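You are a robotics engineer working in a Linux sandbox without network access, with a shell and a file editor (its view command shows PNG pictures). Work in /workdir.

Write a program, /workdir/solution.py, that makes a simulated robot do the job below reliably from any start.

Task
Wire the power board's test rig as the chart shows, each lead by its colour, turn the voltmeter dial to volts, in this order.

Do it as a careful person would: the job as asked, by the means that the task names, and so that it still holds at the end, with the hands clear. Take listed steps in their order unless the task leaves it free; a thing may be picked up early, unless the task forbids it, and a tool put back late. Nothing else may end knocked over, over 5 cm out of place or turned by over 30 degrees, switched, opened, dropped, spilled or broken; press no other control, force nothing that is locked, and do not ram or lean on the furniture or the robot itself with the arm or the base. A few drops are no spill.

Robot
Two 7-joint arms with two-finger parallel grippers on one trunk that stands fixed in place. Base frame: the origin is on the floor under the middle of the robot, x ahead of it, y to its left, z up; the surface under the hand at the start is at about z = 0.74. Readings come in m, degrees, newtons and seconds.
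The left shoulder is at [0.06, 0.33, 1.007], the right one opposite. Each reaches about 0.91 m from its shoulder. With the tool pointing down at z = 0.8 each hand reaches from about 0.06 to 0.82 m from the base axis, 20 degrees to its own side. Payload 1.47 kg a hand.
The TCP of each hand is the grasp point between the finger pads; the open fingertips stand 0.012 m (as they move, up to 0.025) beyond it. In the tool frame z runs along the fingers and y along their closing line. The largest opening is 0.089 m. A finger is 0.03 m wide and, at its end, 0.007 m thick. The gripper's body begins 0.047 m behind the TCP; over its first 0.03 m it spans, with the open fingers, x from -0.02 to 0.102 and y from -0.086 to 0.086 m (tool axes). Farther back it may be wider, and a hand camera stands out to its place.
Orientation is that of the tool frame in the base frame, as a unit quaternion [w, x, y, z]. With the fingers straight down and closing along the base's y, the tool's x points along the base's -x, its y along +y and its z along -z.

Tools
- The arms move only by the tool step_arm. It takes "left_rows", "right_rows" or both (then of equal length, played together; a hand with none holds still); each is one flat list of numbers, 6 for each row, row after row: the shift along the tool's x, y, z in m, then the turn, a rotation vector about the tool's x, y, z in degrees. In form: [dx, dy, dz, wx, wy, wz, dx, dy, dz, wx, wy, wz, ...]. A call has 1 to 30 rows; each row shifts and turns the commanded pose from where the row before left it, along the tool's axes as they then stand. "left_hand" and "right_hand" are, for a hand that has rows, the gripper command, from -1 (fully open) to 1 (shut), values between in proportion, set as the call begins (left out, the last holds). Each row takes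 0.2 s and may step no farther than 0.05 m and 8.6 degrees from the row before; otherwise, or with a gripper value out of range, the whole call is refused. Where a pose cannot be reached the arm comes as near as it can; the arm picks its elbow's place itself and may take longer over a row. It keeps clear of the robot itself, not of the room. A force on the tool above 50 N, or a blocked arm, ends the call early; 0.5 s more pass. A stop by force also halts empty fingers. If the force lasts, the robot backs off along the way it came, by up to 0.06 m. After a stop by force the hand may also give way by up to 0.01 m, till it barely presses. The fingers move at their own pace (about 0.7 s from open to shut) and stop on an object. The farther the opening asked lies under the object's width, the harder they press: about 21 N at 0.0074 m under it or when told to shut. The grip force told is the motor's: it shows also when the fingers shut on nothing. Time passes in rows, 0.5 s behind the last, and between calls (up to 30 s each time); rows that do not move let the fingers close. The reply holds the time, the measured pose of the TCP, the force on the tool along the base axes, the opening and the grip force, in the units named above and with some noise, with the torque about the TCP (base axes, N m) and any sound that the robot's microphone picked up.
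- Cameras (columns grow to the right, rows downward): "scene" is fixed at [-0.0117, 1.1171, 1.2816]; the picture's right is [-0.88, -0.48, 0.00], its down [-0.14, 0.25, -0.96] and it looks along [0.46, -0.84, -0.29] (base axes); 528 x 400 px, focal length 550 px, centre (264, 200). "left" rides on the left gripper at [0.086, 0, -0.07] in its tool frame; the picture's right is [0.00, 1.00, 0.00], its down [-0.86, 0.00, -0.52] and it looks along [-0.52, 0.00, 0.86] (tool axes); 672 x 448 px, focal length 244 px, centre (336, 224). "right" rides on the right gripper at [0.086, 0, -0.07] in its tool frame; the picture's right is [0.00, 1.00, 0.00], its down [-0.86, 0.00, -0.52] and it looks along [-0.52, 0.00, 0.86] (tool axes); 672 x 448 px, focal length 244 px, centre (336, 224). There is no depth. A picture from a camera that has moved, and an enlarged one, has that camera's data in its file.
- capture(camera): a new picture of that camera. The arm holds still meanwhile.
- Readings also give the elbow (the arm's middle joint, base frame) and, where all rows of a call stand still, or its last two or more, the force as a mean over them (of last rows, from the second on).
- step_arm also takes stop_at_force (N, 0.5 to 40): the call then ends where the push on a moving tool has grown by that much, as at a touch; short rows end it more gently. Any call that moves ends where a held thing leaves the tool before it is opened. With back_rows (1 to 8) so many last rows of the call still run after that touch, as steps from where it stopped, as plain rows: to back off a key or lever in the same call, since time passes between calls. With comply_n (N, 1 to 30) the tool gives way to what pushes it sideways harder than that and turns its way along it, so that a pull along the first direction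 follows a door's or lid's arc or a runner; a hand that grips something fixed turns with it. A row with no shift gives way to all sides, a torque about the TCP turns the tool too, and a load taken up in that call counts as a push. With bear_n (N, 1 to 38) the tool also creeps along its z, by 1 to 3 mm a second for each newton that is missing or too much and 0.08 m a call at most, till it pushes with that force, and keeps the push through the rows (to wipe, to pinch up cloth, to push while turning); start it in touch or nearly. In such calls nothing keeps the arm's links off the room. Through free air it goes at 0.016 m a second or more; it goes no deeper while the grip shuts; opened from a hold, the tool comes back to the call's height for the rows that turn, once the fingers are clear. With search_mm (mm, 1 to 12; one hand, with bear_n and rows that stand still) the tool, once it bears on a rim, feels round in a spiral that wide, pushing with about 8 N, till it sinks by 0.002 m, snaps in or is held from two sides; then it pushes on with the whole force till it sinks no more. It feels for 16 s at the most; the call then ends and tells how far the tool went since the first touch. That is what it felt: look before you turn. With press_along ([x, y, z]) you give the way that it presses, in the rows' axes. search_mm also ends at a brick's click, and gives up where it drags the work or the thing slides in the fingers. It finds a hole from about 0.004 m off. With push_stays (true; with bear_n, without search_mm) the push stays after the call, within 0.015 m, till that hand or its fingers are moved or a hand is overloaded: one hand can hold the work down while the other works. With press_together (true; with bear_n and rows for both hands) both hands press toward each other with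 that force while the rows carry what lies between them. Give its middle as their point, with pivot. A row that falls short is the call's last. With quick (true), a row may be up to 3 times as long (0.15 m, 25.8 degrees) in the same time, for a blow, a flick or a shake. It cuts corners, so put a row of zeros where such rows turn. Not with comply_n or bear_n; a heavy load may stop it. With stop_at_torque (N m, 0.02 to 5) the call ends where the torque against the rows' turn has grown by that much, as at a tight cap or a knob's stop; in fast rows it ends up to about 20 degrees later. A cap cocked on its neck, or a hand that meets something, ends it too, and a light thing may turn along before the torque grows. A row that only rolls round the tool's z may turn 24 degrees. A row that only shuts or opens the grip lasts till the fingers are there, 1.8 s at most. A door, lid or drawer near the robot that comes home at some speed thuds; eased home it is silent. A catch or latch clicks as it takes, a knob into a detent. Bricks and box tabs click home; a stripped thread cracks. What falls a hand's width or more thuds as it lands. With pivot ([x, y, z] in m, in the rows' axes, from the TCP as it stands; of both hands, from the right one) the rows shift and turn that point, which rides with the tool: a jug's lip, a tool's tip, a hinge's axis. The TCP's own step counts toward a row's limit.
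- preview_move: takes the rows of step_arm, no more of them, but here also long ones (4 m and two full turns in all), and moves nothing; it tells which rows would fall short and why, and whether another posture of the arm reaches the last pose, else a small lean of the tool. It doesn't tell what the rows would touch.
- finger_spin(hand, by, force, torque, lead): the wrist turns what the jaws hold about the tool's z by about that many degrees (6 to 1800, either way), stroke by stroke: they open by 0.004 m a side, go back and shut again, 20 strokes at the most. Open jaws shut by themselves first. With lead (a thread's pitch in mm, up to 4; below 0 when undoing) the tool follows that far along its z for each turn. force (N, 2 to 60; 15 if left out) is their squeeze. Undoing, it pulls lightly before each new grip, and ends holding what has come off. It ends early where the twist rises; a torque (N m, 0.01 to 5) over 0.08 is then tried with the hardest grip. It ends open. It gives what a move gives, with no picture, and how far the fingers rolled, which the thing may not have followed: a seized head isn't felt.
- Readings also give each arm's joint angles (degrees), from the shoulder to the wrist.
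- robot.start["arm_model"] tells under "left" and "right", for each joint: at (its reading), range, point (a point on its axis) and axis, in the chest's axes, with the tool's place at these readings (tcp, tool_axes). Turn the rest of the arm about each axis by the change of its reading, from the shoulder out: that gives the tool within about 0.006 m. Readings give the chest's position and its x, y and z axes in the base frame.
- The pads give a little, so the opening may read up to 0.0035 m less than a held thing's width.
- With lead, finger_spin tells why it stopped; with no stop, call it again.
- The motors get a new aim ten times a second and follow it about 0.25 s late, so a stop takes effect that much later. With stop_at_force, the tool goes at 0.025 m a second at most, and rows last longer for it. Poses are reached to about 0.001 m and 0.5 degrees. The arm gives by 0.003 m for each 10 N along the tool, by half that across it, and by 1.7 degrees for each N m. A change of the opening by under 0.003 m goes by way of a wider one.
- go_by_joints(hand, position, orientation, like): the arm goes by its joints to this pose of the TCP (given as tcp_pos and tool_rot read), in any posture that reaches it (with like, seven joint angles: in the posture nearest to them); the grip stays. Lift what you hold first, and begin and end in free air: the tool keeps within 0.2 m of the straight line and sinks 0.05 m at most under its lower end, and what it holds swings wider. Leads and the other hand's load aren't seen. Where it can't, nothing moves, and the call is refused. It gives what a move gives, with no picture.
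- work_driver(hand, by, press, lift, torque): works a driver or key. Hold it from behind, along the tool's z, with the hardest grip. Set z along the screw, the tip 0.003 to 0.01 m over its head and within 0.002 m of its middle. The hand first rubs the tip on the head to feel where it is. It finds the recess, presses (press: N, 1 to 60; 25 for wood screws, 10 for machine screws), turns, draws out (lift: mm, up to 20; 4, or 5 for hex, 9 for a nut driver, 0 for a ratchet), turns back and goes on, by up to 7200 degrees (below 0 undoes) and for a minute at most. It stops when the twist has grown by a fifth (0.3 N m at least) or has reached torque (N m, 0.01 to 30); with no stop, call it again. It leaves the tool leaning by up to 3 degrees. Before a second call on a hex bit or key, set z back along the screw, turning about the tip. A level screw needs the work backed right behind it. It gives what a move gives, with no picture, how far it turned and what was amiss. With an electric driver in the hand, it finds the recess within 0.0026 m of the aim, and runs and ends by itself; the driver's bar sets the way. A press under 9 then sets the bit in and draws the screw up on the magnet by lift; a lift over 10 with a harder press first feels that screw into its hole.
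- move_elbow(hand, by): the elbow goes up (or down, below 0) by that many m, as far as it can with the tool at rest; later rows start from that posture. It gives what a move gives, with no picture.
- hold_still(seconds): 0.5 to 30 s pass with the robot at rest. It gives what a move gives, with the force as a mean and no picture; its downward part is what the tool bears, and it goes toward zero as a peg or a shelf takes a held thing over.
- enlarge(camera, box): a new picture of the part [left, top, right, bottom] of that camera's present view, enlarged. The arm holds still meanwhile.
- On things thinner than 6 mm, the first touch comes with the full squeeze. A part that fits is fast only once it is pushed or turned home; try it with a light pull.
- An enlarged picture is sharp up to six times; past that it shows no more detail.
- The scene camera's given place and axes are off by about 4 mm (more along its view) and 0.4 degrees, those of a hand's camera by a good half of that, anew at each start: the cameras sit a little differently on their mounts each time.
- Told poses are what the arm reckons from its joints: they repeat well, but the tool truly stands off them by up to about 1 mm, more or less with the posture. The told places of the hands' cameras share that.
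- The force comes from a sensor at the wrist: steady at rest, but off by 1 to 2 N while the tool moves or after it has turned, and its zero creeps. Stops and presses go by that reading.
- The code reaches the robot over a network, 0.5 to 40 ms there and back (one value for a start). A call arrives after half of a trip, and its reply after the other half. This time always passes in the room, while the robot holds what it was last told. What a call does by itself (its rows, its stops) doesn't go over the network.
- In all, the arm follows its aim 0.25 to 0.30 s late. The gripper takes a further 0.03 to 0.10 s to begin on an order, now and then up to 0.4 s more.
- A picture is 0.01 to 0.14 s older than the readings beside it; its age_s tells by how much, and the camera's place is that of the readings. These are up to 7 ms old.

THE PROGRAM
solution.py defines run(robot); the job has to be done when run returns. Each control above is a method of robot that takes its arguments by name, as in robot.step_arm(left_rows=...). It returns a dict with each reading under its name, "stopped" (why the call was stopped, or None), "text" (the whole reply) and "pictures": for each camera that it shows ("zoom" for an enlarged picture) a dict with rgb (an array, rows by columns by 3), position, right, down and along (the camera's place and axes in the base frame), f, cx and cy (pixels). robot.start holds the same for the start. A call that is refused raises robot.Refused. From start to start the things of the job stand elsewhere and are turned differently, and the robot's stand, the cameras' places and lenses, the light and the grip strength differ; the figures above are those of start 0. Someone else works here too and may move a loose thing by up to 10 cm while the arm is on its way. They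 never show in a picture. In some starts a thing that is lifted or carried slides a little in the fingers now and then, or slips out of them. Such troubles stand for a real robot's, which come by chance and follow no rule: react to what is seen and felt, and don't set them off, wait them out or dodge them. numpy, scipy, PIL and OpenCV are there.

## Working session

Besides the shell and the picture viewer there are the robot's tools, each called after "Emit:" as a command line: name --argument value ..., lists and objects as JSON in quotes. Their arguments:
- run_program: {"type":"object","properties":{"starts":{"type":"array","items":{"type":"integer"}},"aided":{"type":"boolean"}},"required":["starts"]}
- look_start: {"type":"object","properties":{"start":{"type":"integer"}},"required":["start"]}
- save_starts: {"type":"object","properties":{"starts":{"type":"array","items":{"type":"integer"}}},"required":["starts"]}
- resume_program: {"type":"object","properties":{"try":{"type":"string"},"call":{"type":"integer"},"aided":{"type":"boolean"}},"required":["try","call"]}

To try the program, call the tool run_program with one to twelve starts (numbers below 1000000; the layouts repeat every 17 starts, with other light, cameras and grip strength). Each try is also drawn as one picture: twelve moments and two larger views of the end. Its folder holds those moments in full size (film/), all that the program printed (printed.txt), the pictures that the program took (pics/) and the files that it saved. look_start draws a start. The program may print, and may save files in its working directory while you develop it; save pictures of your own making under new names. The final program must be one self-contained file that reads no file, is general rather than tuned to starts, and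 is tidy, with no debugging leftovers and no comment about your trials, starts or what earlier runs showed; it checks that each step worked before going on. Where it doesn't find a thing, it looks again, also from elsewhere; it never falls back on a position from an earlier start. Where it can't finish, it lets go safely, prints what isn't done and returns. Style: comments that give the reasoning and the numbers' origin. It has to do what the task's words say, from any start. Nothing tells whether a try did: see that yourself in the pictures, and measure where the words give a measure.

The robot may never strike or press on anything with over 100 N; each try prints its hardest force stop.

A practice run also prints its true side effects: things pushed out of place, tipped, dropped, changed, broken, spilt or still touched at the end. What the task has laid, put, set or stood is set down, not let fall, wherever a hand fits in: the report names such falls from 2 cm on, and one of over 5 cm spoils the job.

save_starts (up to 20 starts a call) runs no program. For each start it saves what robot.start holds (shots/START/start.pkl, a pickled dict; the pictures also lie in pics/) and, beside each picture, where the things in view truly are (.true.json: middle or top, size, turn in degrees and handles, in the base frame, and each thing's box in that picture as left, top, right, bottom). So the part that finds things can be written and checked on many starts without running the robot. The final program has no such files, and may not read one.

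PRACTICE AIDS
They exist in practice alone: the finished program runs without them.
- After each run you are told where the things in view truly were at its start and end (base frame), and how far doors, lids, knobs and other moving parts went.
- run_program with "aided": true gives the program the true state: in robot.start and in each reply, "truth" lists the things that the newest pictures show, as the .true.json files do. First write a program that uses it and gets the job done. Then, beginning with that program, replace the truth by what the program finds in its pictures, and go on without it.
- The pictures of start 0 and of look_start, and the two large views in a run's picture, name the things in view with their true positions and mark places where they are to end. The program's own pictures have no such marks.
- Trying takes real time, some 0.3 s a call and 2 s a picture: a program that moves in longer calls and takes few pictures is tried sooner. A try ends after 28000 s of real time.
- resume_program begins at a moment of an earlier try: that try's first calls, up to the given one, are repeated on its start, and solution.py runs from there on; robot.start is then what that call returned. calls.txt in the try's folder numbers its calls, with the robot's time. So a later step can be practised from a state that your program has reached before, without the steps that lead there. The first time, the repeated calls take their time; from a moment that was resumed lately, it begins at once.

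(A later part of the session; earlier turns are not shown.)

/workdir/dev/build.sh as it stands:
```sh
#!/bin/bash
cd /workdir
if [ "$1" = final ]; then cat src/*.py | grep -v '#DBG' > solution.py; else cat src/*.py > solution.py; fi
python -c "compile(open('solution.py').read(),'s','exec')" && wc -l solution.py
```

Emit:
run_program --starts '[73,74,75,76,77,78,79,80,81,82,83,84]'

```text
start 73: the program ran to its end; ended at 908 s after 430 calls; force stops 0; side effects: none; picture: runs/032_start73/film.png
truly, at the start (base frame, m): red test lead middle [0.519, 0.141, 0.743]; red test plug middle [0.644, 0.178, 0.746], turned 94.0 degrees; red test plug middle [0.648, 0.121, 0.746], turned 94.0 degrees; yellow test lead middle [0.408, 0.246, 0.742]; yellow test plug middle [0.53, 0.292, 0.746], turned 98.0 degrees; yellow test plug middle [0.538, 0.237, 0.746], turned 98.0 degrees; blue test lead middle [0.511, -0.185, 0.743]; blue test plug middle [0.64, -0.162, 0.746], turned 88.0 degrees; blue test plug middle [0.637, -0.218, 0.746], turned 88.0 degrees; green test lead middle [0.474, -0.041, 0.743]; green test plug middle [0.58, 0.035, 0.746], turned 114.0 degrees; green test plug middle [0.602, -0.016, 0.746], turned 114.0 degrees; black test lead middle [0.474, -0.351, 0.743]; black test plug middle [0.591, -0.292, 0.746], turned 104.0 degrees; black test plug middle [0.605, -0.347, 0.746], turned 104.0 degrees; voltmeter dial middle [0.735, -0.285, 0.848], turned to 0.0 degrees (shut 0.0, open 120.0)
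truly, at the end (base frame, m): red test lead middle [0.577, 0.299, 0.762]; red test plug middle [0.683, 0.241, 0.782], turned 91.0 degrees; red test plug middle [0.683, 0.376, 0.782], turned 91.0 degrees; yellow test lead middle [0.576, 0.204, 0.76]; yellow test plug middle [0.683, 0.324, 0.782], turned 90.0 degrees; yellow test plug middle [0.683, 0.067, 0.782], turned 90.0 degrees; blue test lead middle [0.581, 0.108, 0.76]; blue test plug middle [0.683, 0.021, 0.782], turned 90.0 degrees; blue test plug middle [0.683, 0.195, 0.782], turned 91.0 degrees; green test lead middle [0.574, -0.14, 0.76]; green test plug middle [0.683, -0.208, 0.782], turned 90.0 degrees; green test plug middle [0.683, -0.071, 0.782], turned 90.0 degrees; black test lead middle [0.574, -0.189, 0.762]; black test plug middle [0.683, -0.26, 0.782], turned 90.0 degrees; black test plug middle [0.683, -0.117, 0.782], turned 90.0 degrees; voltmeter dial middle [0.735, -0.285, 0.848], turned to 59.4 degrees (shut 0.0, open 120.0)
truly, parts that move: voltmeter dial turns from 0 (shut) to 120 (open) degrees: 0 at the start, 0 to 59.5 on the way, 59.4 at the end
All five leads are wired as the chart shows, and the dial is at VOLTS.

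start 74: the program ran to its end; ended at 937 s after 431 calls; force stops 0; side effects: none; picture: runs/032_start74/film.png
truly, at the start (base frame, m): red test lead middle [0.491, -0.084, 0.743]; red test plug middle [0.574, 0.016, 0.746], turned 124.0 degrees; red test plug middle [0.608, -0.029, 0.746], turned 125.0 degrees; yellow test lead middle [0.448, 0.09, 0.743]; yellow test plug middle [0.567, 0.145, 0.746], turned 103.0 degrees; yellow test plug middle [0.579, 0.09, 0.746], turned 103.0 degrees; blue test lead middle [0.541, -0.212, 0.743]; blue test plug middle [0.668, -0.172, 0.746], turned 89.0 degrees; blue test plug middle [0.667, -0.228, 0.746], turned 89.0 degrees; green test lead middle [0.406, -0.118, 0.743]; green test plug middle [0.536, -0.122, 0.746], turned 80.0 degrees; green test plug middle [0.523, -0.173, 0.746], turned 78.0 degrees; black test lead middle [0.502, -0.426, 0.743]; black test plug middle [0.597, -0.337, 0.746], turned 121.0 degrees; black test plug middle [0.626, -0.386, 0.746], turned 121.0 degrees; voltmeter dial middle [0.735, -0.385, 0.848], turned to 0.0 degrees (shut 0.0, open 120.0)
truly, at the end (base frame, m): red test lead middle [0.577, 0.2, 0.761]; red test plug middle [0.683, 0.141, 0.782], turned 90.0 degrees; red test plug middle [0.683, 0.276, 0.782], turned 91.0 degrees; yellow test lead middle [0.576, 0.106, 0.76]; yellow test plug middle [0.683, 0.224, 0.782], turned 90.0 degrees; yellow test plug middle [0.683, -0.033, 0.782], turned 90.0 degrees; blue test lead middle [0.586, 0.016, 0.763]; blue test plug middle [0.683, -0.079, 0.782], turned 90.0 degrees; blue test plug middle [0.683, 0.095, 0.781], turned 90.0 degrees; green test lead middle [0.573, -0.239, 0.762]; green test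 plug middle [0.683, -0.308, 0.782], turned 90.0 degrees; green test plug middle [0.683, -0.171, 0.782], turned 90.0 degrees; black test lead middle [0.561, -0.287, 0.76]; black test plug middle [0.683, -0.217, 0.782], turned 90.0 degrees; black test plug middle [0.683, -0.36, 0.782], turned 90.0 degrees; voltmeter dial middle [0.735, -0.385, 0.848], turned to 59.8 degrees (shut 0.0, open 120.0)
truly, parts that move: voltmeter dial turns from 0 (shut) to 120 (open) degrees: 0 at the start, 0 to 59.9 on the way, 59.8 at the end
All five leads are wired as the chart shows, and the dial is at VOLTS.

start 75: the program ran to its end; ended at 1131 s after 511 calls; force stops 0; side effects: none; picture: runs/032_start75/film.png
truly, at the start (base frame, m): red test lead middle [0.327, 0.087, 0.742]; red test plug middle [0.457, 0.102, 0.746], turned 84.0 degrees; red test plug middle [0.451, 0.047, 0.746], turned 84.0 degrees; yellow test lead middle [0.404, 0.24, 0.743]; yellow test plug middle [0.528, 0.282, 0.746], turned 96.0 degrees; yellow test plug middle [0.534, 0.226, 0.746], turned 96.0 degrees; blue test lead middle [0.423, -0.186, 0.743]; blue test plug middle [0.538, -0.123, 0.746], turned 106.0 degrees; blue test plug middle [0.553, -0.177, 0.746], turned 106.0 degrees; green test lead middle [0.438, -0.044, 0.743]; green test plug middle [0.558, 0.007, 0.746], turned 101.0 degrees; green test plug middle [0.569, -0.048, 0.746], turned 101.0 degrees; black test lead middle [0.444, -0.36, 0.743]; black test plug middle [0.574, -0.37, 0.746], turned 73.0 degrees; black test plug middle [0.558, -0.424, 0.746], turned 73.0 degrees; voltmeter dial middle [0.685, -0.335, 0.848], turned to 0.0 degrees (shut 0.0, open 120.0)
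truly, at the end (base frame, m): red test lead middle [0.51, 0.257, 0.76]; red test plug middle [0.633, 0.326, 0.782], turned 90.0 degrees; red test plug middle [0.633, 0.191, 0.782], turned 90.0 degrees; yellow test lead middle [0.527, 0.134, 0.759]; yellow test plug middle [0.633, 0.017, 0.782], turned 90.0 degrees; yellow test plug middle [0.633, 0.274, 0.782], turned -90.0 degrees; blue test lead middle [0.529, 0.058, 0.762]; blue test plug middle [0.633, -0.029, 0.782], turned 90.0 degrees; blue test plug middle [0.633, 0.145, 0.782], turned 90.0 degrees; green test lead middle [0.524, -0.192, 0.765]; green test plug middle [0.633, -0.121, 0.782], turned -90.0 degrees; green test plug middle [0.633, -0.258, 0.782], turned -90.0 degrees; black test lead middle [0.525, -0.239, 0.761]; black test plug middle [0.633, -0.31, 0.782], turned 90.0 degrees; black test plug middle [0.633, -0.167, 0.782], turned 90.0 degrees; voltmeter dial middle [0.685, -0.335, 0.848], turned to 60.2 degrees (shut 0.0, open 120.0)
truly, parts that move: voltmeter dial turns from 0 (shut) to 120 (open) degrees: 0 at the start, 0 to 60.2 on the way, 60.2 at the end
All five leads are wired as the chart shows, and the dial is at VOLTS.

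start 76: the program ran to its end; ended at 1120 s after 504 calls; force stops 0; side effects: none; picture: runs/032_start76/film.png
truly, at the start (base frame, m): red test lead middle [0.321, 0.085, 0.743]; red test plug middle [0.449, 0.061, 0.746], turned 67.0 degrees; red test plug middle [0.427, 0.009, 0.746], turned 67.0 degrees; yellow test lead middle [0.285, 0.187, 0.742]; yellow test plug middle [0.412, 0.219, 0.746], turned 92.0 degrees; yellow test plug middle [0.414, 0.163, 0.746], turned 92.0 degrees; blue test lead middle [0.398, -0.315, 0.743]; blue test plug middle [0.51, -0.254, 0.746], turned 103.0 degrees; blue test plug middle [0.531, -0.305, 0.746], turned 105.0 degrees; green test lead middle [0.405, -0.058, 0.743]; green test plug middle [0.532, -0.087, 0.746], turned 65.0 degrees; green test plug middle [0.508, -0.138, 0.746], turned 65.0 degrees; black test lead middle [0.414, -0.355, 0.745]; black test plug middle [0.542, -0.383, 0.746], turned 71.0 degrees; black test plug middle [0.518, -0.431, 0.746], turned 70.0 degrees; voltmeter dial middle [0.635, -0.385, 0.848], turned to 0.0 degrees (shut 0.0, open 120.0)
truly, at the end (base frame, m): red test lead middle [0.475, 0.21, 0.762]; red test plug middle [0.583, 0.141, 0.782], turned 90.0 degrees; red test plug middle [0.583, 0.276, 0.782], turned 90.0 degrees; yellow test lead middle [0.475, 0.095, 0.76]; yellow test plug middle [0.583, 0.224, 0.782], turned 90.0 degrees; yellow test plug middle [0.583, -0.033, 0.782], turned 90.0 degrees; blue test lead middle [0.48, 0.009, 0.762]; blue test plug middle [0.583, -0.079, 0.782], turned 90.0 degrees; blue test plug middle [0.583, 0.095, 0.782], turned 90.0 degrees; green test lead middle [0.475, -0.238, 0.761]; green test plug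 middle [0.583, -0.308, 0.782], turned 90.0 degrees; green test plug middle [0.583, -0.171, 0.782], turned 90.0 degrees; black test lead middle [0.476, -0.288, 0.759]; black test plug middle [0.583, -0.36, 0.782], turned 90.0 degrees; black test plug middle [0.583, -0.217, 0.782], turned 90.0 degrees; voltmeter dial middle [0.635, -0.385, 0.848], turned to 59.4 degrees (shut 0.0, open 120.0)
truly, parts that move: voltmeter dial turns from 0 (shut) to 120 (open) degrees: 0 at the start, 0 to 59.4 on the way, 59.4 at the end
All five leads are wired as the chart shows, and the dial is at VOLTS.

start 77: the program ran to its end; ended at 920 s after 425 calls; force stops 0; side effects: none; picture: runs/032_start77/film.png
truly, at the start (base frame, m): red test lead middle [0.479, 0.071, 0.743]; red test plug middle [0.601, 0.117, 0.746], turned 98.0 degrees; red test plug middle [0.609, 0.061, 0.746], turned 98.0 degrees; yellow test lead middle [0.525, 0.277, 0.743]; yellow test plug middle [0.655, 0.282, 0.746], turned 80.0 degrees; yellow test plug middle [0.645, 0.227, 0.746], turned 80.0 degrees; blue test lead middle [0.483, -0.143, 0.743]; blue test plug middle [0.613, -0.158, 0.746], turned 71.0 degrees; blue test plug middle [0.595, -0.211, 0.746], turned 71.0 degrees; green test lead middle [0.519, -0.044, 0.743]; green test plug middle [0.636, 0.014, 0.746], turned 104.0 degrees; green test plug middle [0.65, -0.04, 0.746], turned 104.0 degrees; black test lead middle [0.448, -0.282, 0.743]; black test plug middle [0.579, -0.29, 0.746], turned 74.0 degrees; black test plug middle [0.563, -0.344, 0.746], turned 74.0 degrees; voltmeter dial middle [0.735, -0.335, 0.848], turned to 0.0 degrees (shut 0.0, open 120.0)
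truly, at the end (base frame, m): red test lead middle [0.592, 0.275, 0.763]; red test plug middle [0.683, 0.326, 0.782], turned 90.0 degrees; red test plug middle [0.683, 0.191, 0.782], turned 90.0 degrees; yellow test lead middle [0.589, 0.175, 0.767]; yellow test plug middle [0.683, 0.274, 0.782], turned 90.0 degrees; yellow test plug middle [0.683, 0.017, 0.782], turned 90.0 degrees; blue test lead middle [0.563, 0.061, 0.76]; blue test plug middle [0.683, 0.145, 0.782], turned 90.0 degrees; blue test plug middle [0.683, -0.029, 0.782], turned 90.0 degrees; green test lead middle [0.573, -0.188, 0.762]; green test plug middle [0.683, -0.258, 0.782], turned 90.0 degrees; green test plug middle [0.683, -0.121, 0.782], turned 90.0 degrees; black test lead middle [0.576, -0.237, 0.76]; black test plug middle [0.683, -0.31, 0.782], turned 90.0 degrees; black test plug middle [0.683, -0.167, 0.782], turned 90.0 degrees; voltmeter dial middle [0.735, -0.335, 0.848], turned to 59.6 degrees (shut 0.0, open 120.0)
truly, parts that move: voltmeter dial turns from 0 (shut) to 120 (open) degrees: 0 at the start, 0 to 59.7 on the way, 59.6 at the end
All five leads are wired as the chart shows, and the dial is at VOLTS.

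start 78: the program ran to its end; ended at 1032 s after 487 calls; force stops 0; side effects: none; picture: runs/032_start78/film.png
truly, at the start (base frame, m): red test lead middle [0.482, 0.274, 0.743]; red test plug middle [0.613, 0.28, 0.746], turned 80.0 degrees; red test plug middle [0.603, 0.225, 0.746], turned 80.0 degrees; yellow test lead middle [0.389, 0.291, 0.742]; yellow test plug middle [0.482, 0.383, 0.746], turned 122.0 degrees; yellow test plug middle [0.511, 0.335, 0.746], turned 121.0 degrees; blue test lead middle [0.512, 0.035, 0.743]; blue test plug middle [0.644, 0.02, 0.746], turned 72.0 degrees; blue test plug middle [0.621, -0.031, 0.746], turned 77.0 degrees; green test lead middle [0.503, 0.068, 0.745]; green test plug middle [0.615, 0.135, 0.746], turned 113.0 degrees; green test plug middle [0.63, 0.088, 0.746], turned 105.0 degrees; black test lead middle [0.489, -0.268, 0.743]; black test plug middle [0.577, -0.171, 0.746], turned 126.0 degrees; black test plug middle [0.61, -0.217, 0.746], turned 126.0 degrees; voltmeter dial middle [0.735, -0.185, 0.848], turned to 0.0 degrees (shut 0.0, open 120.0)
truly, at the end (base frame, m): red test lead middle [0.575, 0.4, 0.76]; red test plug middle [0.683, 0.341, 0.782], turned 90.0 degrees; red test plug middle [0.683, 0.476, 0.782], turned 90.0 degrees; yellow test lead middle [0.596, 0.294, 0.766]; yellow test plug middle [0.683, 0.167, 0.782], turned 90.0 degrees; yellow test plug middle [0.683, 0.424, 0.782], turned 90.0 degrees; blue test lead middle [0.564, 0.211, 0.759]; blue test plug middle [0.683, 0.295, 0.782], turned 90.0 degrees; blue test plug middle [0.683, 0.121, 0.782], turned 90.0 degrees; green test lead middle [0.604, 0.005, 0.767]; green test plug middle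 [0.683, -0.108, 0.782], turned -90.0 degrees; green test plug middle [0.683, 0.029, 0.782], turned -89.0 degrees; black test lead middle [0.561, -0.086, 0.76]; black test plug middle [0.683, -0.017, 0.782], turned 90.0 degrees; black test plug middle [0.683, -0.16, 0.782], turned 90.0 degrees; voltmeter dial middle [0.735, -0.185, 0.848], turned to 59.3 degrees (shut 0.0, open 120.0)
truly, parts that move: voltmeter dial turns from 0 (shut) to 120 (open) degrees: 0 at the start, 0 to 59.3 on the way, 59.3 at the end
All five leads are wired as the chart shows, and the dial is at VOLTS.

start 79: the program ran to its end; ended at 1170 s after 545 calls; force stops 0; side effects: none; picture: runs/032_start79/film.png
truly, at the start (base frame, m): red test lead middle [0.369, -0.074, 0.743]; red test plug middle [0.468, 0.011, 0.746], turned 118.0 degrees; red test plug middle [0.494, -0.039, 0.746], turned 118.0 degrees; yellow test lead middle [0.413, 0.041, 0.743]; yellow test plug middle [0.527, 0.104, 0.746], turned 106.0 degrees; yellow test plug middle [0.543, 0.05, 0.746], turned 106.0 degrees; blue test lead middle [0.442, -0.217, 0.743]; blue test plug middle [0.566, -0.166, 0.746], turned 105.0 degrees; blue test plug middle [0.565, -0.208, 0.746], turned 108.0 degrees; green test lead middle [0.452, -0.087, 0.743]; green test plug middle [0.575, -0.045, 0.746], turned 97.0 degrees; green test plug middle [0.582, -0.101, 0.746], turned 97.0 degrees; black test lead middle [0.45, -0.296, 0.743]; black test plug middle [0.578, -0.258, 0.746], turned 101.0 degrees; black test plug middle [0.575, -0.318, 0.746], turned 94.0 degrees; voltmeter dial middle [0.685, -0.385, 0.848], turned to 0.0 degrees (shut 0.0, open 120.0)
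truly, at the end (base frame, m): red test lead middle [0.514, 0.202, 0.77]; red test plug middle [0.633, 0.141, 0.782], turned -89.0 degrees; red test plug middle [0.633, 0.276, 0.782], turned 90.0 degrees; yellow test lead middle [0.555, 0.09, 0.763]; yellow test plug middle [0.633, -0.033, 0.782], turned 90.0 degrees; yellow test plug middle [0.633, 0.224, 0.782], turned 90.0 degrees; blue test lead middle [0.546, -0.028, 0.764]; blue test plug middle [0.633, -0.079, 0.782], turned 90.0 degrees; blue test plug middle [0.633, 0.095, 0.782], turned 90.0 degrees; green test lead middle [0.545, -0.18, 0.762]; green test plug middle [0.633, -0.171, 0.782], turned 90.0 degrees; green test plug middle [0.633, -0.308, 0.782], turned 90.0 degrees; black test lead middle [0.511, -0.291, 0.76]; black test plug middle [0.633, -0.217, 0.782], turned 90.0 degrees; black test plug middle [0.633, -0.36, 0.782], turned 90.0 degrees; voltmeter dial middle [0.685, -0.385, 0.848], turned to 60.1 degrees (shut 0.0, open 120.0)
truly, parts that move: voltmeter dial turns from 0 (shut) to 120 (open) degrees: 0 at the start, 0 to 60.1 on the way, 60.1 at the end
All five leads are wired as the chart shows, and the dial is at VOLTS.

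start 80: the program ran to its end; ended at 906 s after 429 calls; force stops 0; side effects: none; picture: runs/032_start80/film.png
truly, at the start (base frame, m): red test lead middle [0.522, 0.082, 0.743]; red test plug middle [0.641, 0.136, 0.746], turned 102.0 degrees; red test plug middle [0.652, 0.081, 0.746], turned 102.0 degrees; yellow test lead middle [0.471, 0.256, 0.743]; yellow test plug middle [0.601, 0.257, 0.746], turned 78.0 degrees; yellow test plug middle [0.589, 0.202, 0.746], turned 78.0 degrees; blue test lead middle [0.441, -0.221, 0.743]; blue test plug middle [0.522, -0.11, 0.746], turned 129.0 degrees; blue test plug middle [0.582, -0.213, 0.746], turned 110.0 degrees; green test lead middle [0.532, -0.125, 0.743]; green test plug middle [0.635, -0.045, 0.746], turned 119.0 degrees; green test plug middle [0.659, -0.095, 0.746], turned 118.0 degrees; black test lead middle [0.468, -0.334, 0.743]; black test plug middle [0.591, -0.289, 0.746], turned 98.0 degrees; black test plug middle [0.598, -0.344, 0.746], turned 98.0 degrees; voltmeter dial middle [0.735, -0.335, 0.848], turned to 0.0 degrees (shut 0.0, open 120.0)
truly, at the end (base frame, m): red test lead middle [0.578, 0.242, 0.761]; red test plug middle [0.683, 0.191, 0.782], turned 90.0 degrees; red test plug middle [0.683, 0.326, 0.782], turned 90.0 degrees; yellow test lead middle [0.575, 0.151, 0.76]; yellow test plug middle [0.683, 0.274, 0.782], turned 90.0 degrees; yellow test plug middle [0.683, 0.017, 0.782], turned 90.0 degrees; blue test lead middle [0.563, 0.059, 0.76]; blue test plug middle [0.683, 0.145, 0.782], turned 90.0 degrees; blue test plug middle [0.683, -0.029, 0.782], turned 90.0 degrees; green test lead middle [0.574, -0.184, 0.761]; green test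 plug middle [0.683, -0.258, 0.782], turned 90.0 degrees; green test plug middle [0.683, -0.121, 0.782], turned 90.0 degrees; black test lead middle [0.574, -0.24, 0.762]; black test plug middle [0.683, -0.31, 0.782], turned 90.0 degrees; black test plug middle [0.683, -0.167, 0.782], turned 90.0 degrees; voltmeter dial middle [0.735, -0.335, 0.848], turned to 60.0 degrees (shut 0.0, open 120.0)
truly, parts that move: voltmeter dial turns from 0 (shut) to 120 (open) degrees: 0 at the start, 0 to 60 on the way, 60 at the end
All five leads are wired as the chart shows, and the dial is at VOLTS.

start 81: the program ran to its end; ended at 1147 s after 513 calls; force stops 0; side effects: none; picture: runs/032_start81/film.png
truly, at the start (base frame, m): red test lead middle [0.521, 0.013, 0.743]; red test plug middle [0.612, 0.107, 0.746], turned 125.0 degrees; red test plug middle [0.642, 0.06, 0.746], turned 123.0 degrees; yellow test lead middle [0.468, 0.186, 0.743]; yellow test plug middle [0.595, 0.218, 0.746], turned 92.0 degrees; yellow test plug middle [0.597, 0.162, 0.746], turned 92.0 degrees; blue test lead middle [0.51, -0.154, 0.743]; blue test plug middle [0.631, -0.169, 0.746], turned 67.0 degrees; blue test plug middle [0.626, -0.231, 0.746], turned 67.0 degrees; green test lead middle [0.487, -0.071, 0.743]; green test plug middle [0.608, -0.023, 0.746], turned 103.0 degrees; green test plug middle [0.618, -0.08, 0.746], turned 100.0 degrees; black test lead middle [0.496, -0.413, 0.743]; black test plug middle [0.627, -0.42, 0.746], turned 75.0 degrees; black test plug middle [0.612, -0.474, 0.746], turned 75.0 degrees; voltmeter dial middle [0.735, -0.385, 0.848], turned to 0.0 degrees (shut 0.0, open 120.0)
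truly, at the end (base frame, m): red test lead middle [0.561, 0.203, 0.76]; red test plug middle [0.683, 0.276, 0.782], turned 90.0 degrees; red test plug middle [0.683, 0.141, 0.782], turned 90.0 degrees; yellow test lead middle [0.579, 0.095, 0.759]; yellow test plug middle [0.683, 0.224, 0.782], turned 90.0 degrees; yellow test plug middle [0.683, -0.033, 0.782], turned 90.0 degrees; blue test lead middle [0.58, 0.006, 0.761]; blue test plug middle [0.683, -0.079, 0.782], turned 90.0 degrees; blue test plug middle [0.683, 0.095, 0.782], turned 91.0 degrees; green test lead middle [0.56, -0.242, 0.76]; green test plug middle [0.683, -0.171, 0.782], turned 90.0 degrees; green test plug middle [0.683, -0.308, 0.782], turned 90.0 degrees; black test lead middle [0.574, -0.29, 0.762]; black test plug middle [0.683, -0.36, 0.782], turned 90.0 degrees; black test plug middle [0.683, -0.217, 0.782], turned 90.0 degrees; voltmeter dial middle [0.735, -0.385, 0.848], turned to 60.0 degrees (shut 0.0, open 120.0)
truly, parts that move: voltmeter dial turns from 0 (shut) to 120 (open) degrees: 0 at the start, 0 to 60 on the way, 60 at the end
All five leads are wired as the chart shows, and the dial is at VOLTS.

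start 82: the program ran to its end; ended at 896 s after 412 calls; force stops 0; side effects: none; picture: runs/032_start82/film.png
truly, at the start (base frame, m): red test lead middle [0.424, 0.117, 0.743]; red test plug middle [0.554, 0.119, 0.746], turned 78.0 degrees; red test plug middle [0.543, 0.064, 0.746], turned 78.0 degrees; yellow test lead middle [0.367, 0.229, 0.742]; yellow test plug middle [0.493, 0.263, 0.746], turned 93.0 degrees; yellow test plug middle [0.496, 0.207, 0.746], turned 93.0 degrees; blue test lead middle [0.461, -0.167, 0.743]; blue test plug middle [0.588, -0.137, 0.746], turned 91.0 degrees; blue test plug middle [0.589, -0.193, 0.746], turned 91.0 degrees; green test lead middle [0.39, -0.065, 0.743]; green test plug middle [0.516, -0.029, 0.746], turned 94.0 degrees; green test plug middle [0.519, -0.085, 0.746], turned 94.0 degrees; black test lead middle [0.465, -0.411, 0.743]; black test plug middle [0.569, -0.332, 0.746], turned 115.0 degrees; black test plug middle [0.592, -0.383, 0.746], turned 115.0 degrees; voltmeter dial middle [0.685, -0.285, 0.848], turned to 0.0 degrees (shut 0.0, open 120.0)
truly, at the end (base frame, m): red test lead middle [0.528, 0.306, 0.762]; red test plug middle [0.633, 0.241, 0.782], turned 90.0 degrees; red test plug middle [0.633, 0.376, 0.782], turned 90.0 degrees; yellow test lead middle [0.526, 0.207, 0.761]; yellow test plug middle [0.633, 0.324, 0.782], turned 90.0 degrees; yellow test plug middle [0.633, 0.067, 0.782], turned 90.0 degrees; blue test lead middle [0.535, 0.12, 0.77]; blue test plug middle [0.633, 0.195, 0.782], turned -86.0 degrees; blue test plug middle [0.633, 0.021, 0.782], turned 90.0 degrees; green test lead middle [0.511, -0.138, 0.759]; green test plug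 middle [0.633, -0.071, 0.782], turned 90.0 degrees; green test plug middle [0.633, -0.208, 0.782], turned 90.0 degrees; black test lead middle [0.543, -0.149, 0.771]; black test plug middle [0.633, -0.117, 0.782], turned 90.0 degrees; black test plug middle [0.633, -0.26, 0.782], turned 90.0 degrees; voltmeter dial middle [0.685, -0.285, 0.848], turned to 60.5 degrees (shut 0.0, open 120.0)
truly, parts that move: voltmeter dial turns from 0 (shut) to 120 (open) degrees: 0 at the start, 0 to 60.5 on the way, 60.5 at the end
All five leads are wired as the chart shows, and the dial is at VOLTS.

start 83: the program ran to its end; ended at 823 s after 382 calls; force stops 0; side effects: none; picture: runs/032_start83/film.png
truly, at the start (base frame, m): red test lead middle [0.418, 0.03, 0.743]; red test plug middle [0.547, 0.046, 0.746], turned 85.0 degrees; red test plug middle [0.542, -0.01, 0.746], turned 85.0 degrees; yellow test lead middle [0.359, 0.124, 0.743]; yellow test plug middle [0.479, 0.176, 0.746], turned 101.0 degrees; yellow test plug middle [0.49, 0.121, 0.746], turned 101.0 degrees; blue test lead middle [0.342, -0.249, 0.743]; blue test plug middle [0.473, -0.251, 0.746], turned 77.0 degrees; blue test plug middle [0.46, -0.305, 0.746], turned 77.0 degrees; green test lead middle [0.333, -0.168, 0.743]; green test plug middle [0.458, -0.131, 0.746], turned 94.0 degrees; green test plug middle [0.462, -0.187, 0.746], turned 94.0 degrees; black test lead middle [0.346, -0.423, 0.743]; black test plug middle [0.462, -0.365, 0.746], turned 105.0 degrees; black test plug middle [0.476, -0.419, 0.746], turned 105.0 degrees; voltmeter dial middle [0.635, -0.385, 0.848], turned to 0.0 degrees (shut 0.0, open 120.0)
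truly, at the end (base frame, m): red test lead middle [0.476, 0.201, 0.761]; red test plug middle [0.583, 0.141, 0.782], turned 90.0 degrees; red test plug middle [0.583, 0.276, 0.782], turned 90.0 degrees; yellow test lead middle [0.476, 0.106, 0.761]; yellow test plug middle [0.583, 0.224, 0.782], turned 90.0 degrees; yellow test plug middle [0.583, -0.033, 0.782], turned 90.0 degrees; blue test lead middle [0.506, 0.035, 0.771]; blue test plug middle [0.583, 0.095, 0.782], turned -89.0 degrees; blue test plug middle [0.583, -0.079, 0.782], turned 90.0 degrees; green test lead middle [0.461, -0.246, 0.76]; green test plug middle [0.583, -0.171, 0.782], turned 90.0 degrees; green test plug middle [0.583, -0.308, 0.782], turned 90.0 degrees; black test lead middle [0.474, -0.289, 0.762]; black test plug middle [0.583, -0.36, 0.782], turned 90.0 degrees; black test plug middle [0.583, -0.217, 0.782], turned 90.0 degrees; voltmeter dial middle [0.635, -0.385, 0.848], turned to 59.9 degrees (shut 0.0, open 120.0)
truly, parts that move: voltmeter dial turns from 0 (shut) to 120 (open) degrees: 0 at the start, 0 to 59.9 on the way, 59.9 at the end
All five leads are wired as the chart shows, and the dial is at VOLTS.

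start 84: the program ran to its end; ended at 1216 s after 571 calls; force stops 0; side effects: none; picture: runs/032_start84/film.png
truly, at the start (base frame, m): red test lead middle [0.396, 0.169, 0.743]; red test plug middle [0.526, 0.162, 0.746], turned 75.0 degrees; red test plug middle [0.511, 0.108, 0.746], turned 75.0 degrees; yellow test lead middle [0.488, 0.319, 0.743]; yellow test plug middle [0.615, 0.349, 0.746], turned 91.0 degrees; yellow test plug middle [0.616, 0.293, 0.746], turned 91.0 degrees; blue test lead middle [0.507, -0.18, 0.743]; blue test plug middle [0.588, -0.078, 0.746], turned 127.0 degrees; blue test plug middle [0.624, -0.121, 0.746], turned 130.0 degrees; green test lead middle [0.461, 0.1, 0.743]; green test plug middle [0.591, 0.096, 0.746], turned 75.0 degrees; green test plug middle [0.577, 0.042, 0.746], turned 74.0 degrees; black test lead middle [0.454, -0.208, 0.745]; black test plug middle [0.585, -0.225, 0.746], turned 71.0 degrees; black test plug middle [0.564, -0.277, 0.746], turned 75.0 degrees; voltmeter dial middle [0.685, -0.285, 0.848], turned to 0.0 degrees (shut 0.0, open 120.0)
truly, at the end (base frame, m): red test lead middle [0.528, 0.293, 0.763]; red test plug middle [0.633, 0.241, 0.782], turned 90.0 degrees; red test plug middle [0.633, 0.376, 0.782], turned 90.0 degrees; yellow test lead middle [0.526, 0.204, 0.762]; yellow test plug middle [0.633, 0.324, 0.782], turned 90.0 degrees; yellow test plug middle [0.633, 0.067, 0.782], turned 90.0 degrees; blue test lead middle [0.565, 0.051, 0.769]; blue test plug middle [0.633, 0.021, 0.782], turned 90.0 degrees; blue test plug middle [0.633, 0.195, 0.782], turned 90.0 degrees; green test lead middle [0.54, -0.096, 0.763]; green test plug middle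 [0.633, -0.071, 0.782], turned 90.0 degrees; green test plug middle [0.633, -0.208, 0.782], turned 90.0 degrees; black test lead middle [0.569, -0.126, 0.771]; black test plug middle [0.633, -0.26, 0.782], turned 90.0 degrees; black test plug middle [0.633, -0.117, 0.782], turned 90.0 degrees; voltmeter dial middle [0.685, -0.285, 0.848], turned to 59.3 degrees (shut 0.0, open 120.0)
truly, parts that move: voltmeter dial turns from 0 (shut) to 120 (open) degrees: 0 at the start, 0 to 59.3 on the way, 59.3 at the end
All five leads are wired as the chart shows, and the dial is at VOLTS.
```

View /workdir/runs/032_start84/film.png

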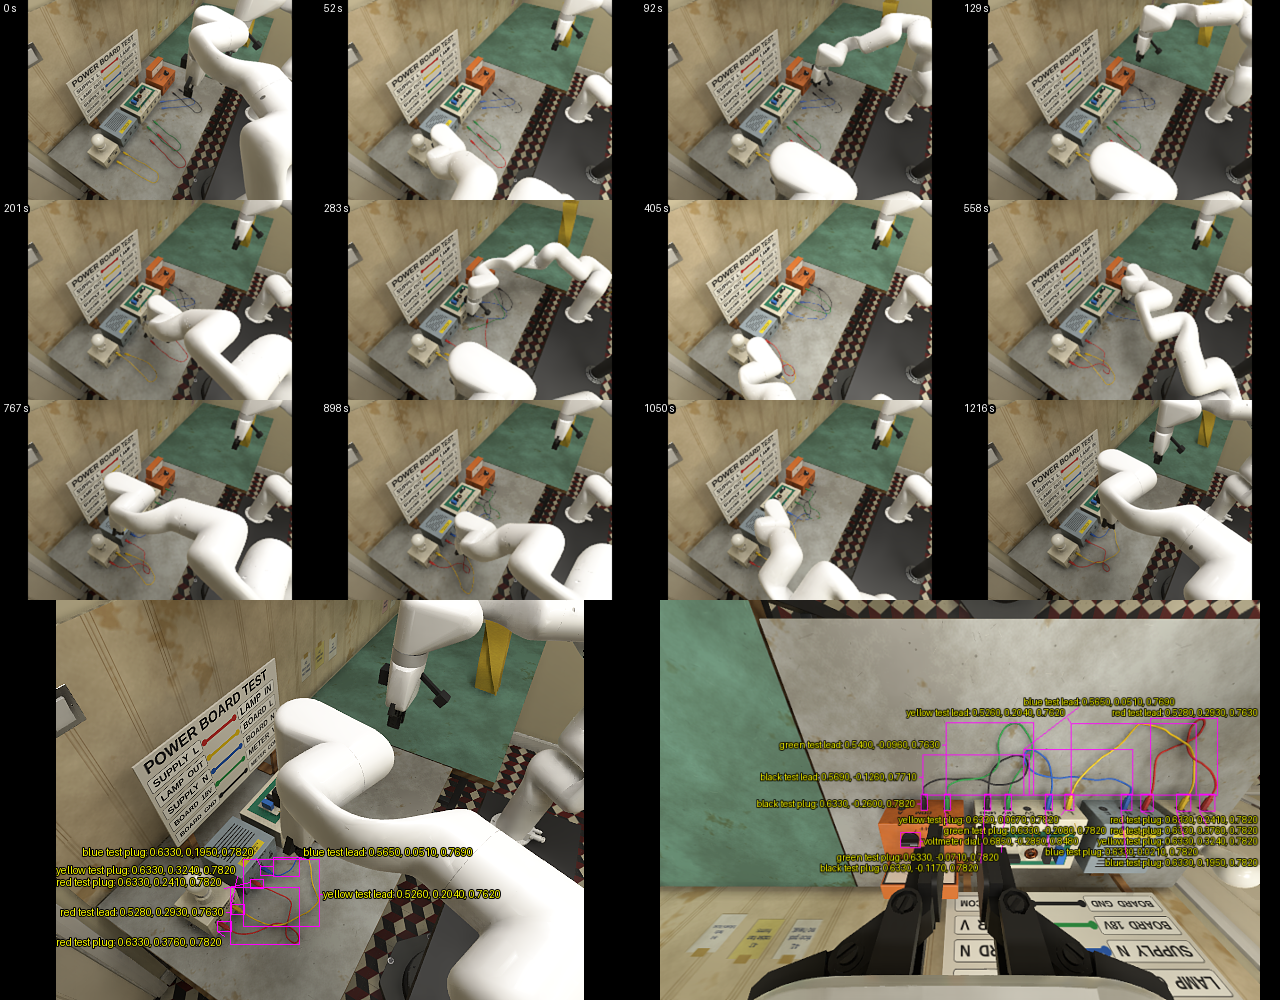

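```bash
cd /workdir && cat dev/fseq.py && ls runs/032_start84 && ls runs/032_start84/pics | head -30 && for r in runs/032_*; do echo $r $(cat $r/printed.txt | wc -l) previews $(grep -c preview_move $r/calls.txt) pics $(ls $r/pics/*.png | wc -l); done
```

```text
# fseq.py run first last scale : surveys of a run without debug files, flattened in the base frame
exec(open('dev/lib.py').read())
import json
run,a,b=sys.argv[1],int(sys.argv[2]),int(sys.argv[3]); sc=float(sys.argv[4]); x0=float(sys.argv[5]); y0=float(sys.argv[6]); w=int(sys.argv[7]); h=int(sys.argv[8])
calls=[l.split() for l in open(f'runs/{run}/calls.txt')]
pairs=[(int(p[0]),int(q[0]),p[1]) for p,q in zip(calls,calls[1:]) if p[-1]==q[-1]=='enlarge'][1:]
zs=sorted(int(f.split('/')[-1].split('_')[0]) for f in glob.glob(f'runs/{run}/pics/*_zoom.png')); zn=dict(zip([int(c[0]) for c in calls if c[-1]=='enlarge'],zs))
def view(n):
    n=zn[n]
    j=json.load(open(f'runs/{run}/pics/{n:03d}_zoom.json')); j['rgb']=cv2.imread(f'runs/{run}/pics/{n:03d}_zoom.png')[...,::-1]
    return View.of(j)
ims=[]
for k,(p,q,t) in enumerate(pairs):
    if not a<=k<=b: continue
    out=None
    for v in (view(p),view(q)):
        f,seen=v.flatten(np.r_[x0,y0,.744],-Y*.001,-X*.001,(w,h)); f=f/np.median(f[seen],0)*150
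        if out is None: out=f*seen[...,None]
        else: m=seen.copy(); m[:,:int((y0-.05)*1000)]=False; out[m]=f[m]
    im=cv2.resize(np.clip(out,0,255).astype(np.uint8),None,fx=sc,fy=sc,interpolation=cv2.INTER_AREA); cv2.putText(im,f'{k} c{p} {t}',(3,im.shape[0]-5),0,.5,(255,255,0),1); ims.append(im)
c=max(1,int(1500//ims[0].shape[1]))
while len(ims)%c: ims.append(ims[0]*0)
show(np.vstack([np.hstack(ims[i:i+c]) for i in range(0,len(ims),c)])); print(len(pairs))
calls.txt
film
film.png
pics
printed.txt
solution.py
000_left.json
000_left.png
000_right.json
000_right.png
000_scene.json
000_scene.png
004_left.json
004_left.png
005_right.json
005_right.png
008_left.json
008_left.png
009_zoom.json
009_zoom.png
010_right.json
010_right.png
011_zoom.json
011_zoom.png
013_left.json
013_left.png
014_zoom.json
014_zoom.png
015_right.json
015_right.png
016_zoom.json
016_zoom.png
019_zoom.json
019_zoom.png
021_zoom.json
021_zoom.png
runs/032_start73 1 previews 11 pics 67
runs/032_start74 1 previews 11 pics 67
runs/032_start75 1 previews 15 pics 82
runs/032_start76 1 previews 16 pics 84
runs/032_start77 1 previews 11 pics 67
runs/032_start78 1 previews 14 pics 76
runs/032_start79 1 previews 16 pics 85
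runs/032_start80 1 previews 11 pics 67
runs/032_start81 1 previews 15 pics 79
runs/032_start82 1 previews 10 pics 64
runs/032_start83 1 previews 10 pics 64
runs/032_start84 1 previews 17 pics 88
```

```bash
cd /workdir && export OMP_NUM_THREADS=1 && python dev/fseq.py 032_start84 0 30 0.5 0.68 0.48 900 400 && cp /tmp/a.png /tmp/s84.png && python dev/fseq.py 032_start75 0 30 0.5 0.68 0.42 900 400 && cp /tmp/a.png /tmp/s75.png
```

```text
19
18
```

View /tmp/s84.png

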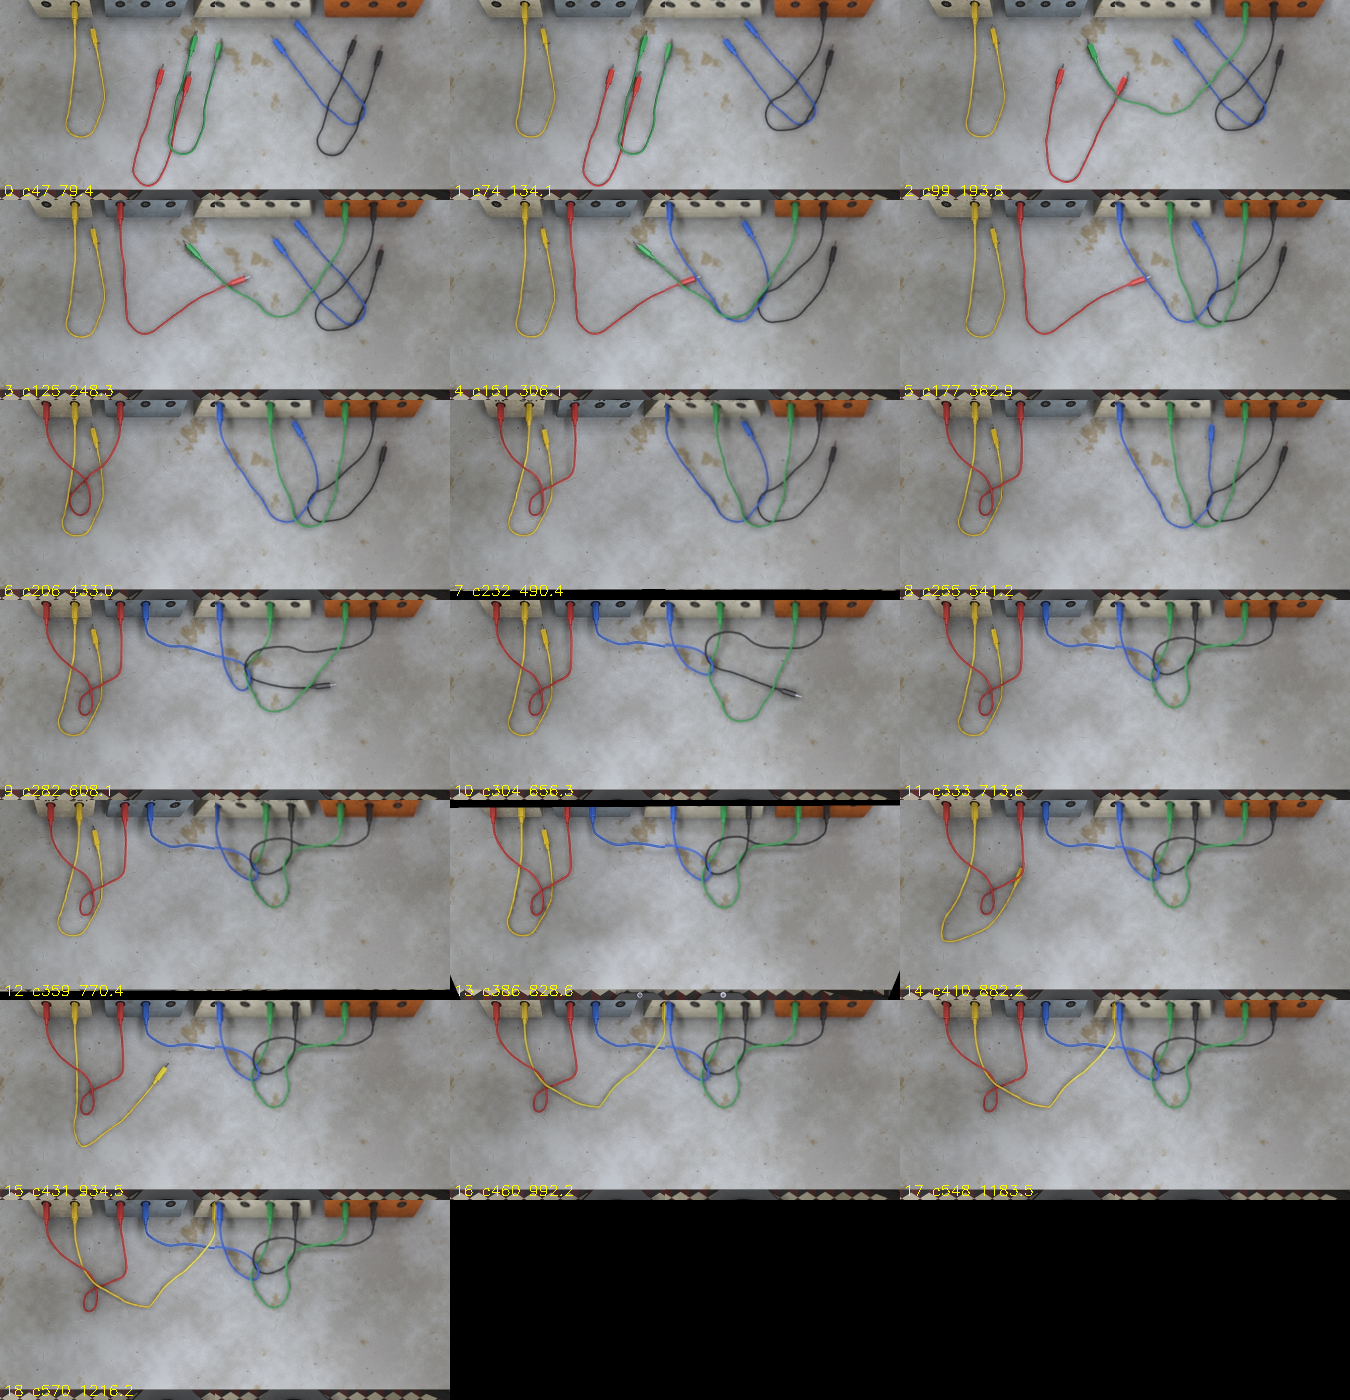

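View /tmp/s75.png

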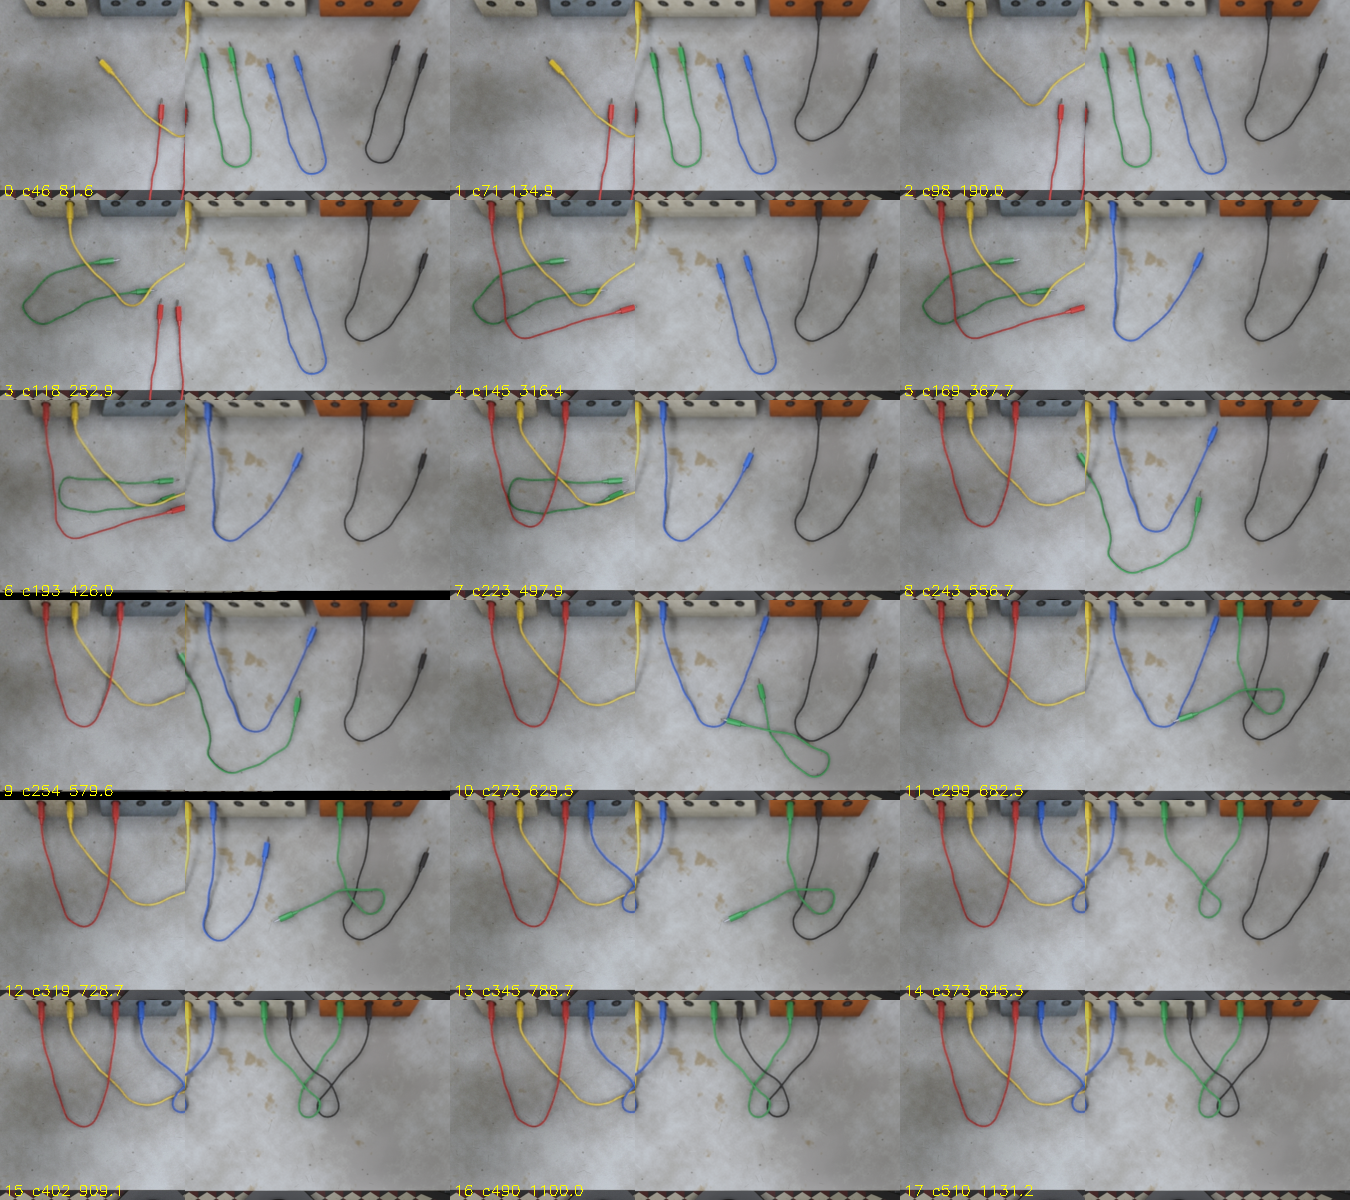

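```bash
cd /workdir && sed -n 96,121p runs/032_start75/calls.txt | tr '\n' ';'; ls runs/032_start75/pics | grep -E "^(09[0-9]|1[01][0-9])_.*png"; sh dev/build.sh
```

```text
96 188.8 s go_by_joints;97 190.0 s go_by_joints;98 190.0 s enlarge;99 190.0 s enlarge;100 196.9 s step_arm;101 198.3 s step_arm;102 198.3 s enlarge;103 200.9 s preview_move;104 202.1 s step_arm;105 205.0 s step_arm;106 207.4 s step_arm;107 208.1 s step_arm;108 209.0 s step_arm;109 227.2 s step_arm;110 228.9 s step_arm;111 231.4 s step_arm;112 236.9 s step_arm;113 238.1 s step_arm;114 240.2 s step_arm;115 249.5 s step_arm;116 251.7 s step_arm;117 252.9 s go_by_joints;118 252.9 s enlarge;119 252.9 s enlarge;120 258.6 s step_arm;121 259.9 s step_arm;092_zoom.png
094_zoom.png
1906 solution.py
```

Emit:
run_program --starts '[75]'

```text
start 75: the program ran to its end; ended at 1030 s after 463 calls; force stops 0; side effects: none; picture: runs/033_start75/film.png
truly, at the start (base frame, m): red test lead middle [0.327, 0.087, 0.742]; red test plug middle [0.457, 0.102, 0.746], turned 84.0 degrees; red test plug middle [0.451, 0.047, 0.746], turned 84.0 degrees; yellow test lead middle [0.404, 0.24, 0.743]; yellow test plug middle [0.528, 0.282, 0.746], turned 96.0 degrees; yellow test plug middle [0.534, 0.226, 0.746], turned 96.0 degrees; blue test lead middle [0.423, -0.186, 0.743]; blue test plug middle [0.538, -0.123, 0.746], turned 106.0 degrees; blue test plug middle [0.553, -0.177, 0.746], turned 106.0 degrees; green test lead middle [0.438, -0.044, 0.743]; green test plug middle [0.558, 0.007, 0.746], turned 101.0 degrees; green test plug middle [0.569, -0.048, 0.746], turned 101.0 degrees; black test lead middle [0.444, -0.36, 0.743]; black test plug middle [0.574, -0.37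, 0.746], turned 73.0 degrees; black test plug middle [0.558, -0.424, 0.746], turned 73.0 degrees; voltmeter dial middle [0.685, -0.335, 0.848], turned to 0.0 degrees (shut 0.0, open 120.0)
truly, at the end (base frame, m): red test lead middle [0.51, 0.26, 0.76]; red test plug middle [0.633, 0.326, 0.782], turned 90.0 degrees; red test plug middle [0.633, 0.191, 0.782], turned 90.0 degrees; yellow test lead middle [0.531, 0.15, 0.764]; yellow test plug middle [0.633, 0.017, 0.782], turned 90.0 degrees; yellow test plug middle [0.633, 0.274, 0.782], turned -90.0 degrees; blue test lead middle [0.53, 0.054, 0.762]; blue test plug middle [0.633, -0.029, 0.782], turned 90.0 degrees; blue test plug middle [0.633, 0.145, 0.782], turned 90.0 degrees; green test lead middle [0.535, -0.211, 0.774]; green test plug middle [0.633, -0.258, 0.782], turned 90.0 degrees; green test plug middle [0.633, -0.121, 0.782], turned -90.0 degrees; black test lead middle [0.525, -0.239, 0.761]; black test plug middle [0.633, -0.31, 0.782], turned 90.0 degrees; black test plug middle [0.633, -0.167, 0.782], turned 90.0 degrees; voltmeter dial middle [0.685, -0.335, 0.848], turned to 60.3 degrees (shut 0.0, open 120.0)
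truly, parts that move: voltmeter dial turns from 0 (shut) to 120 (open) degrees: 0 at the start, 0 to 60.3 on the way, 60.3 at the end
All five leads are wired as the chart shows, and the dial is at VOLTS.
```

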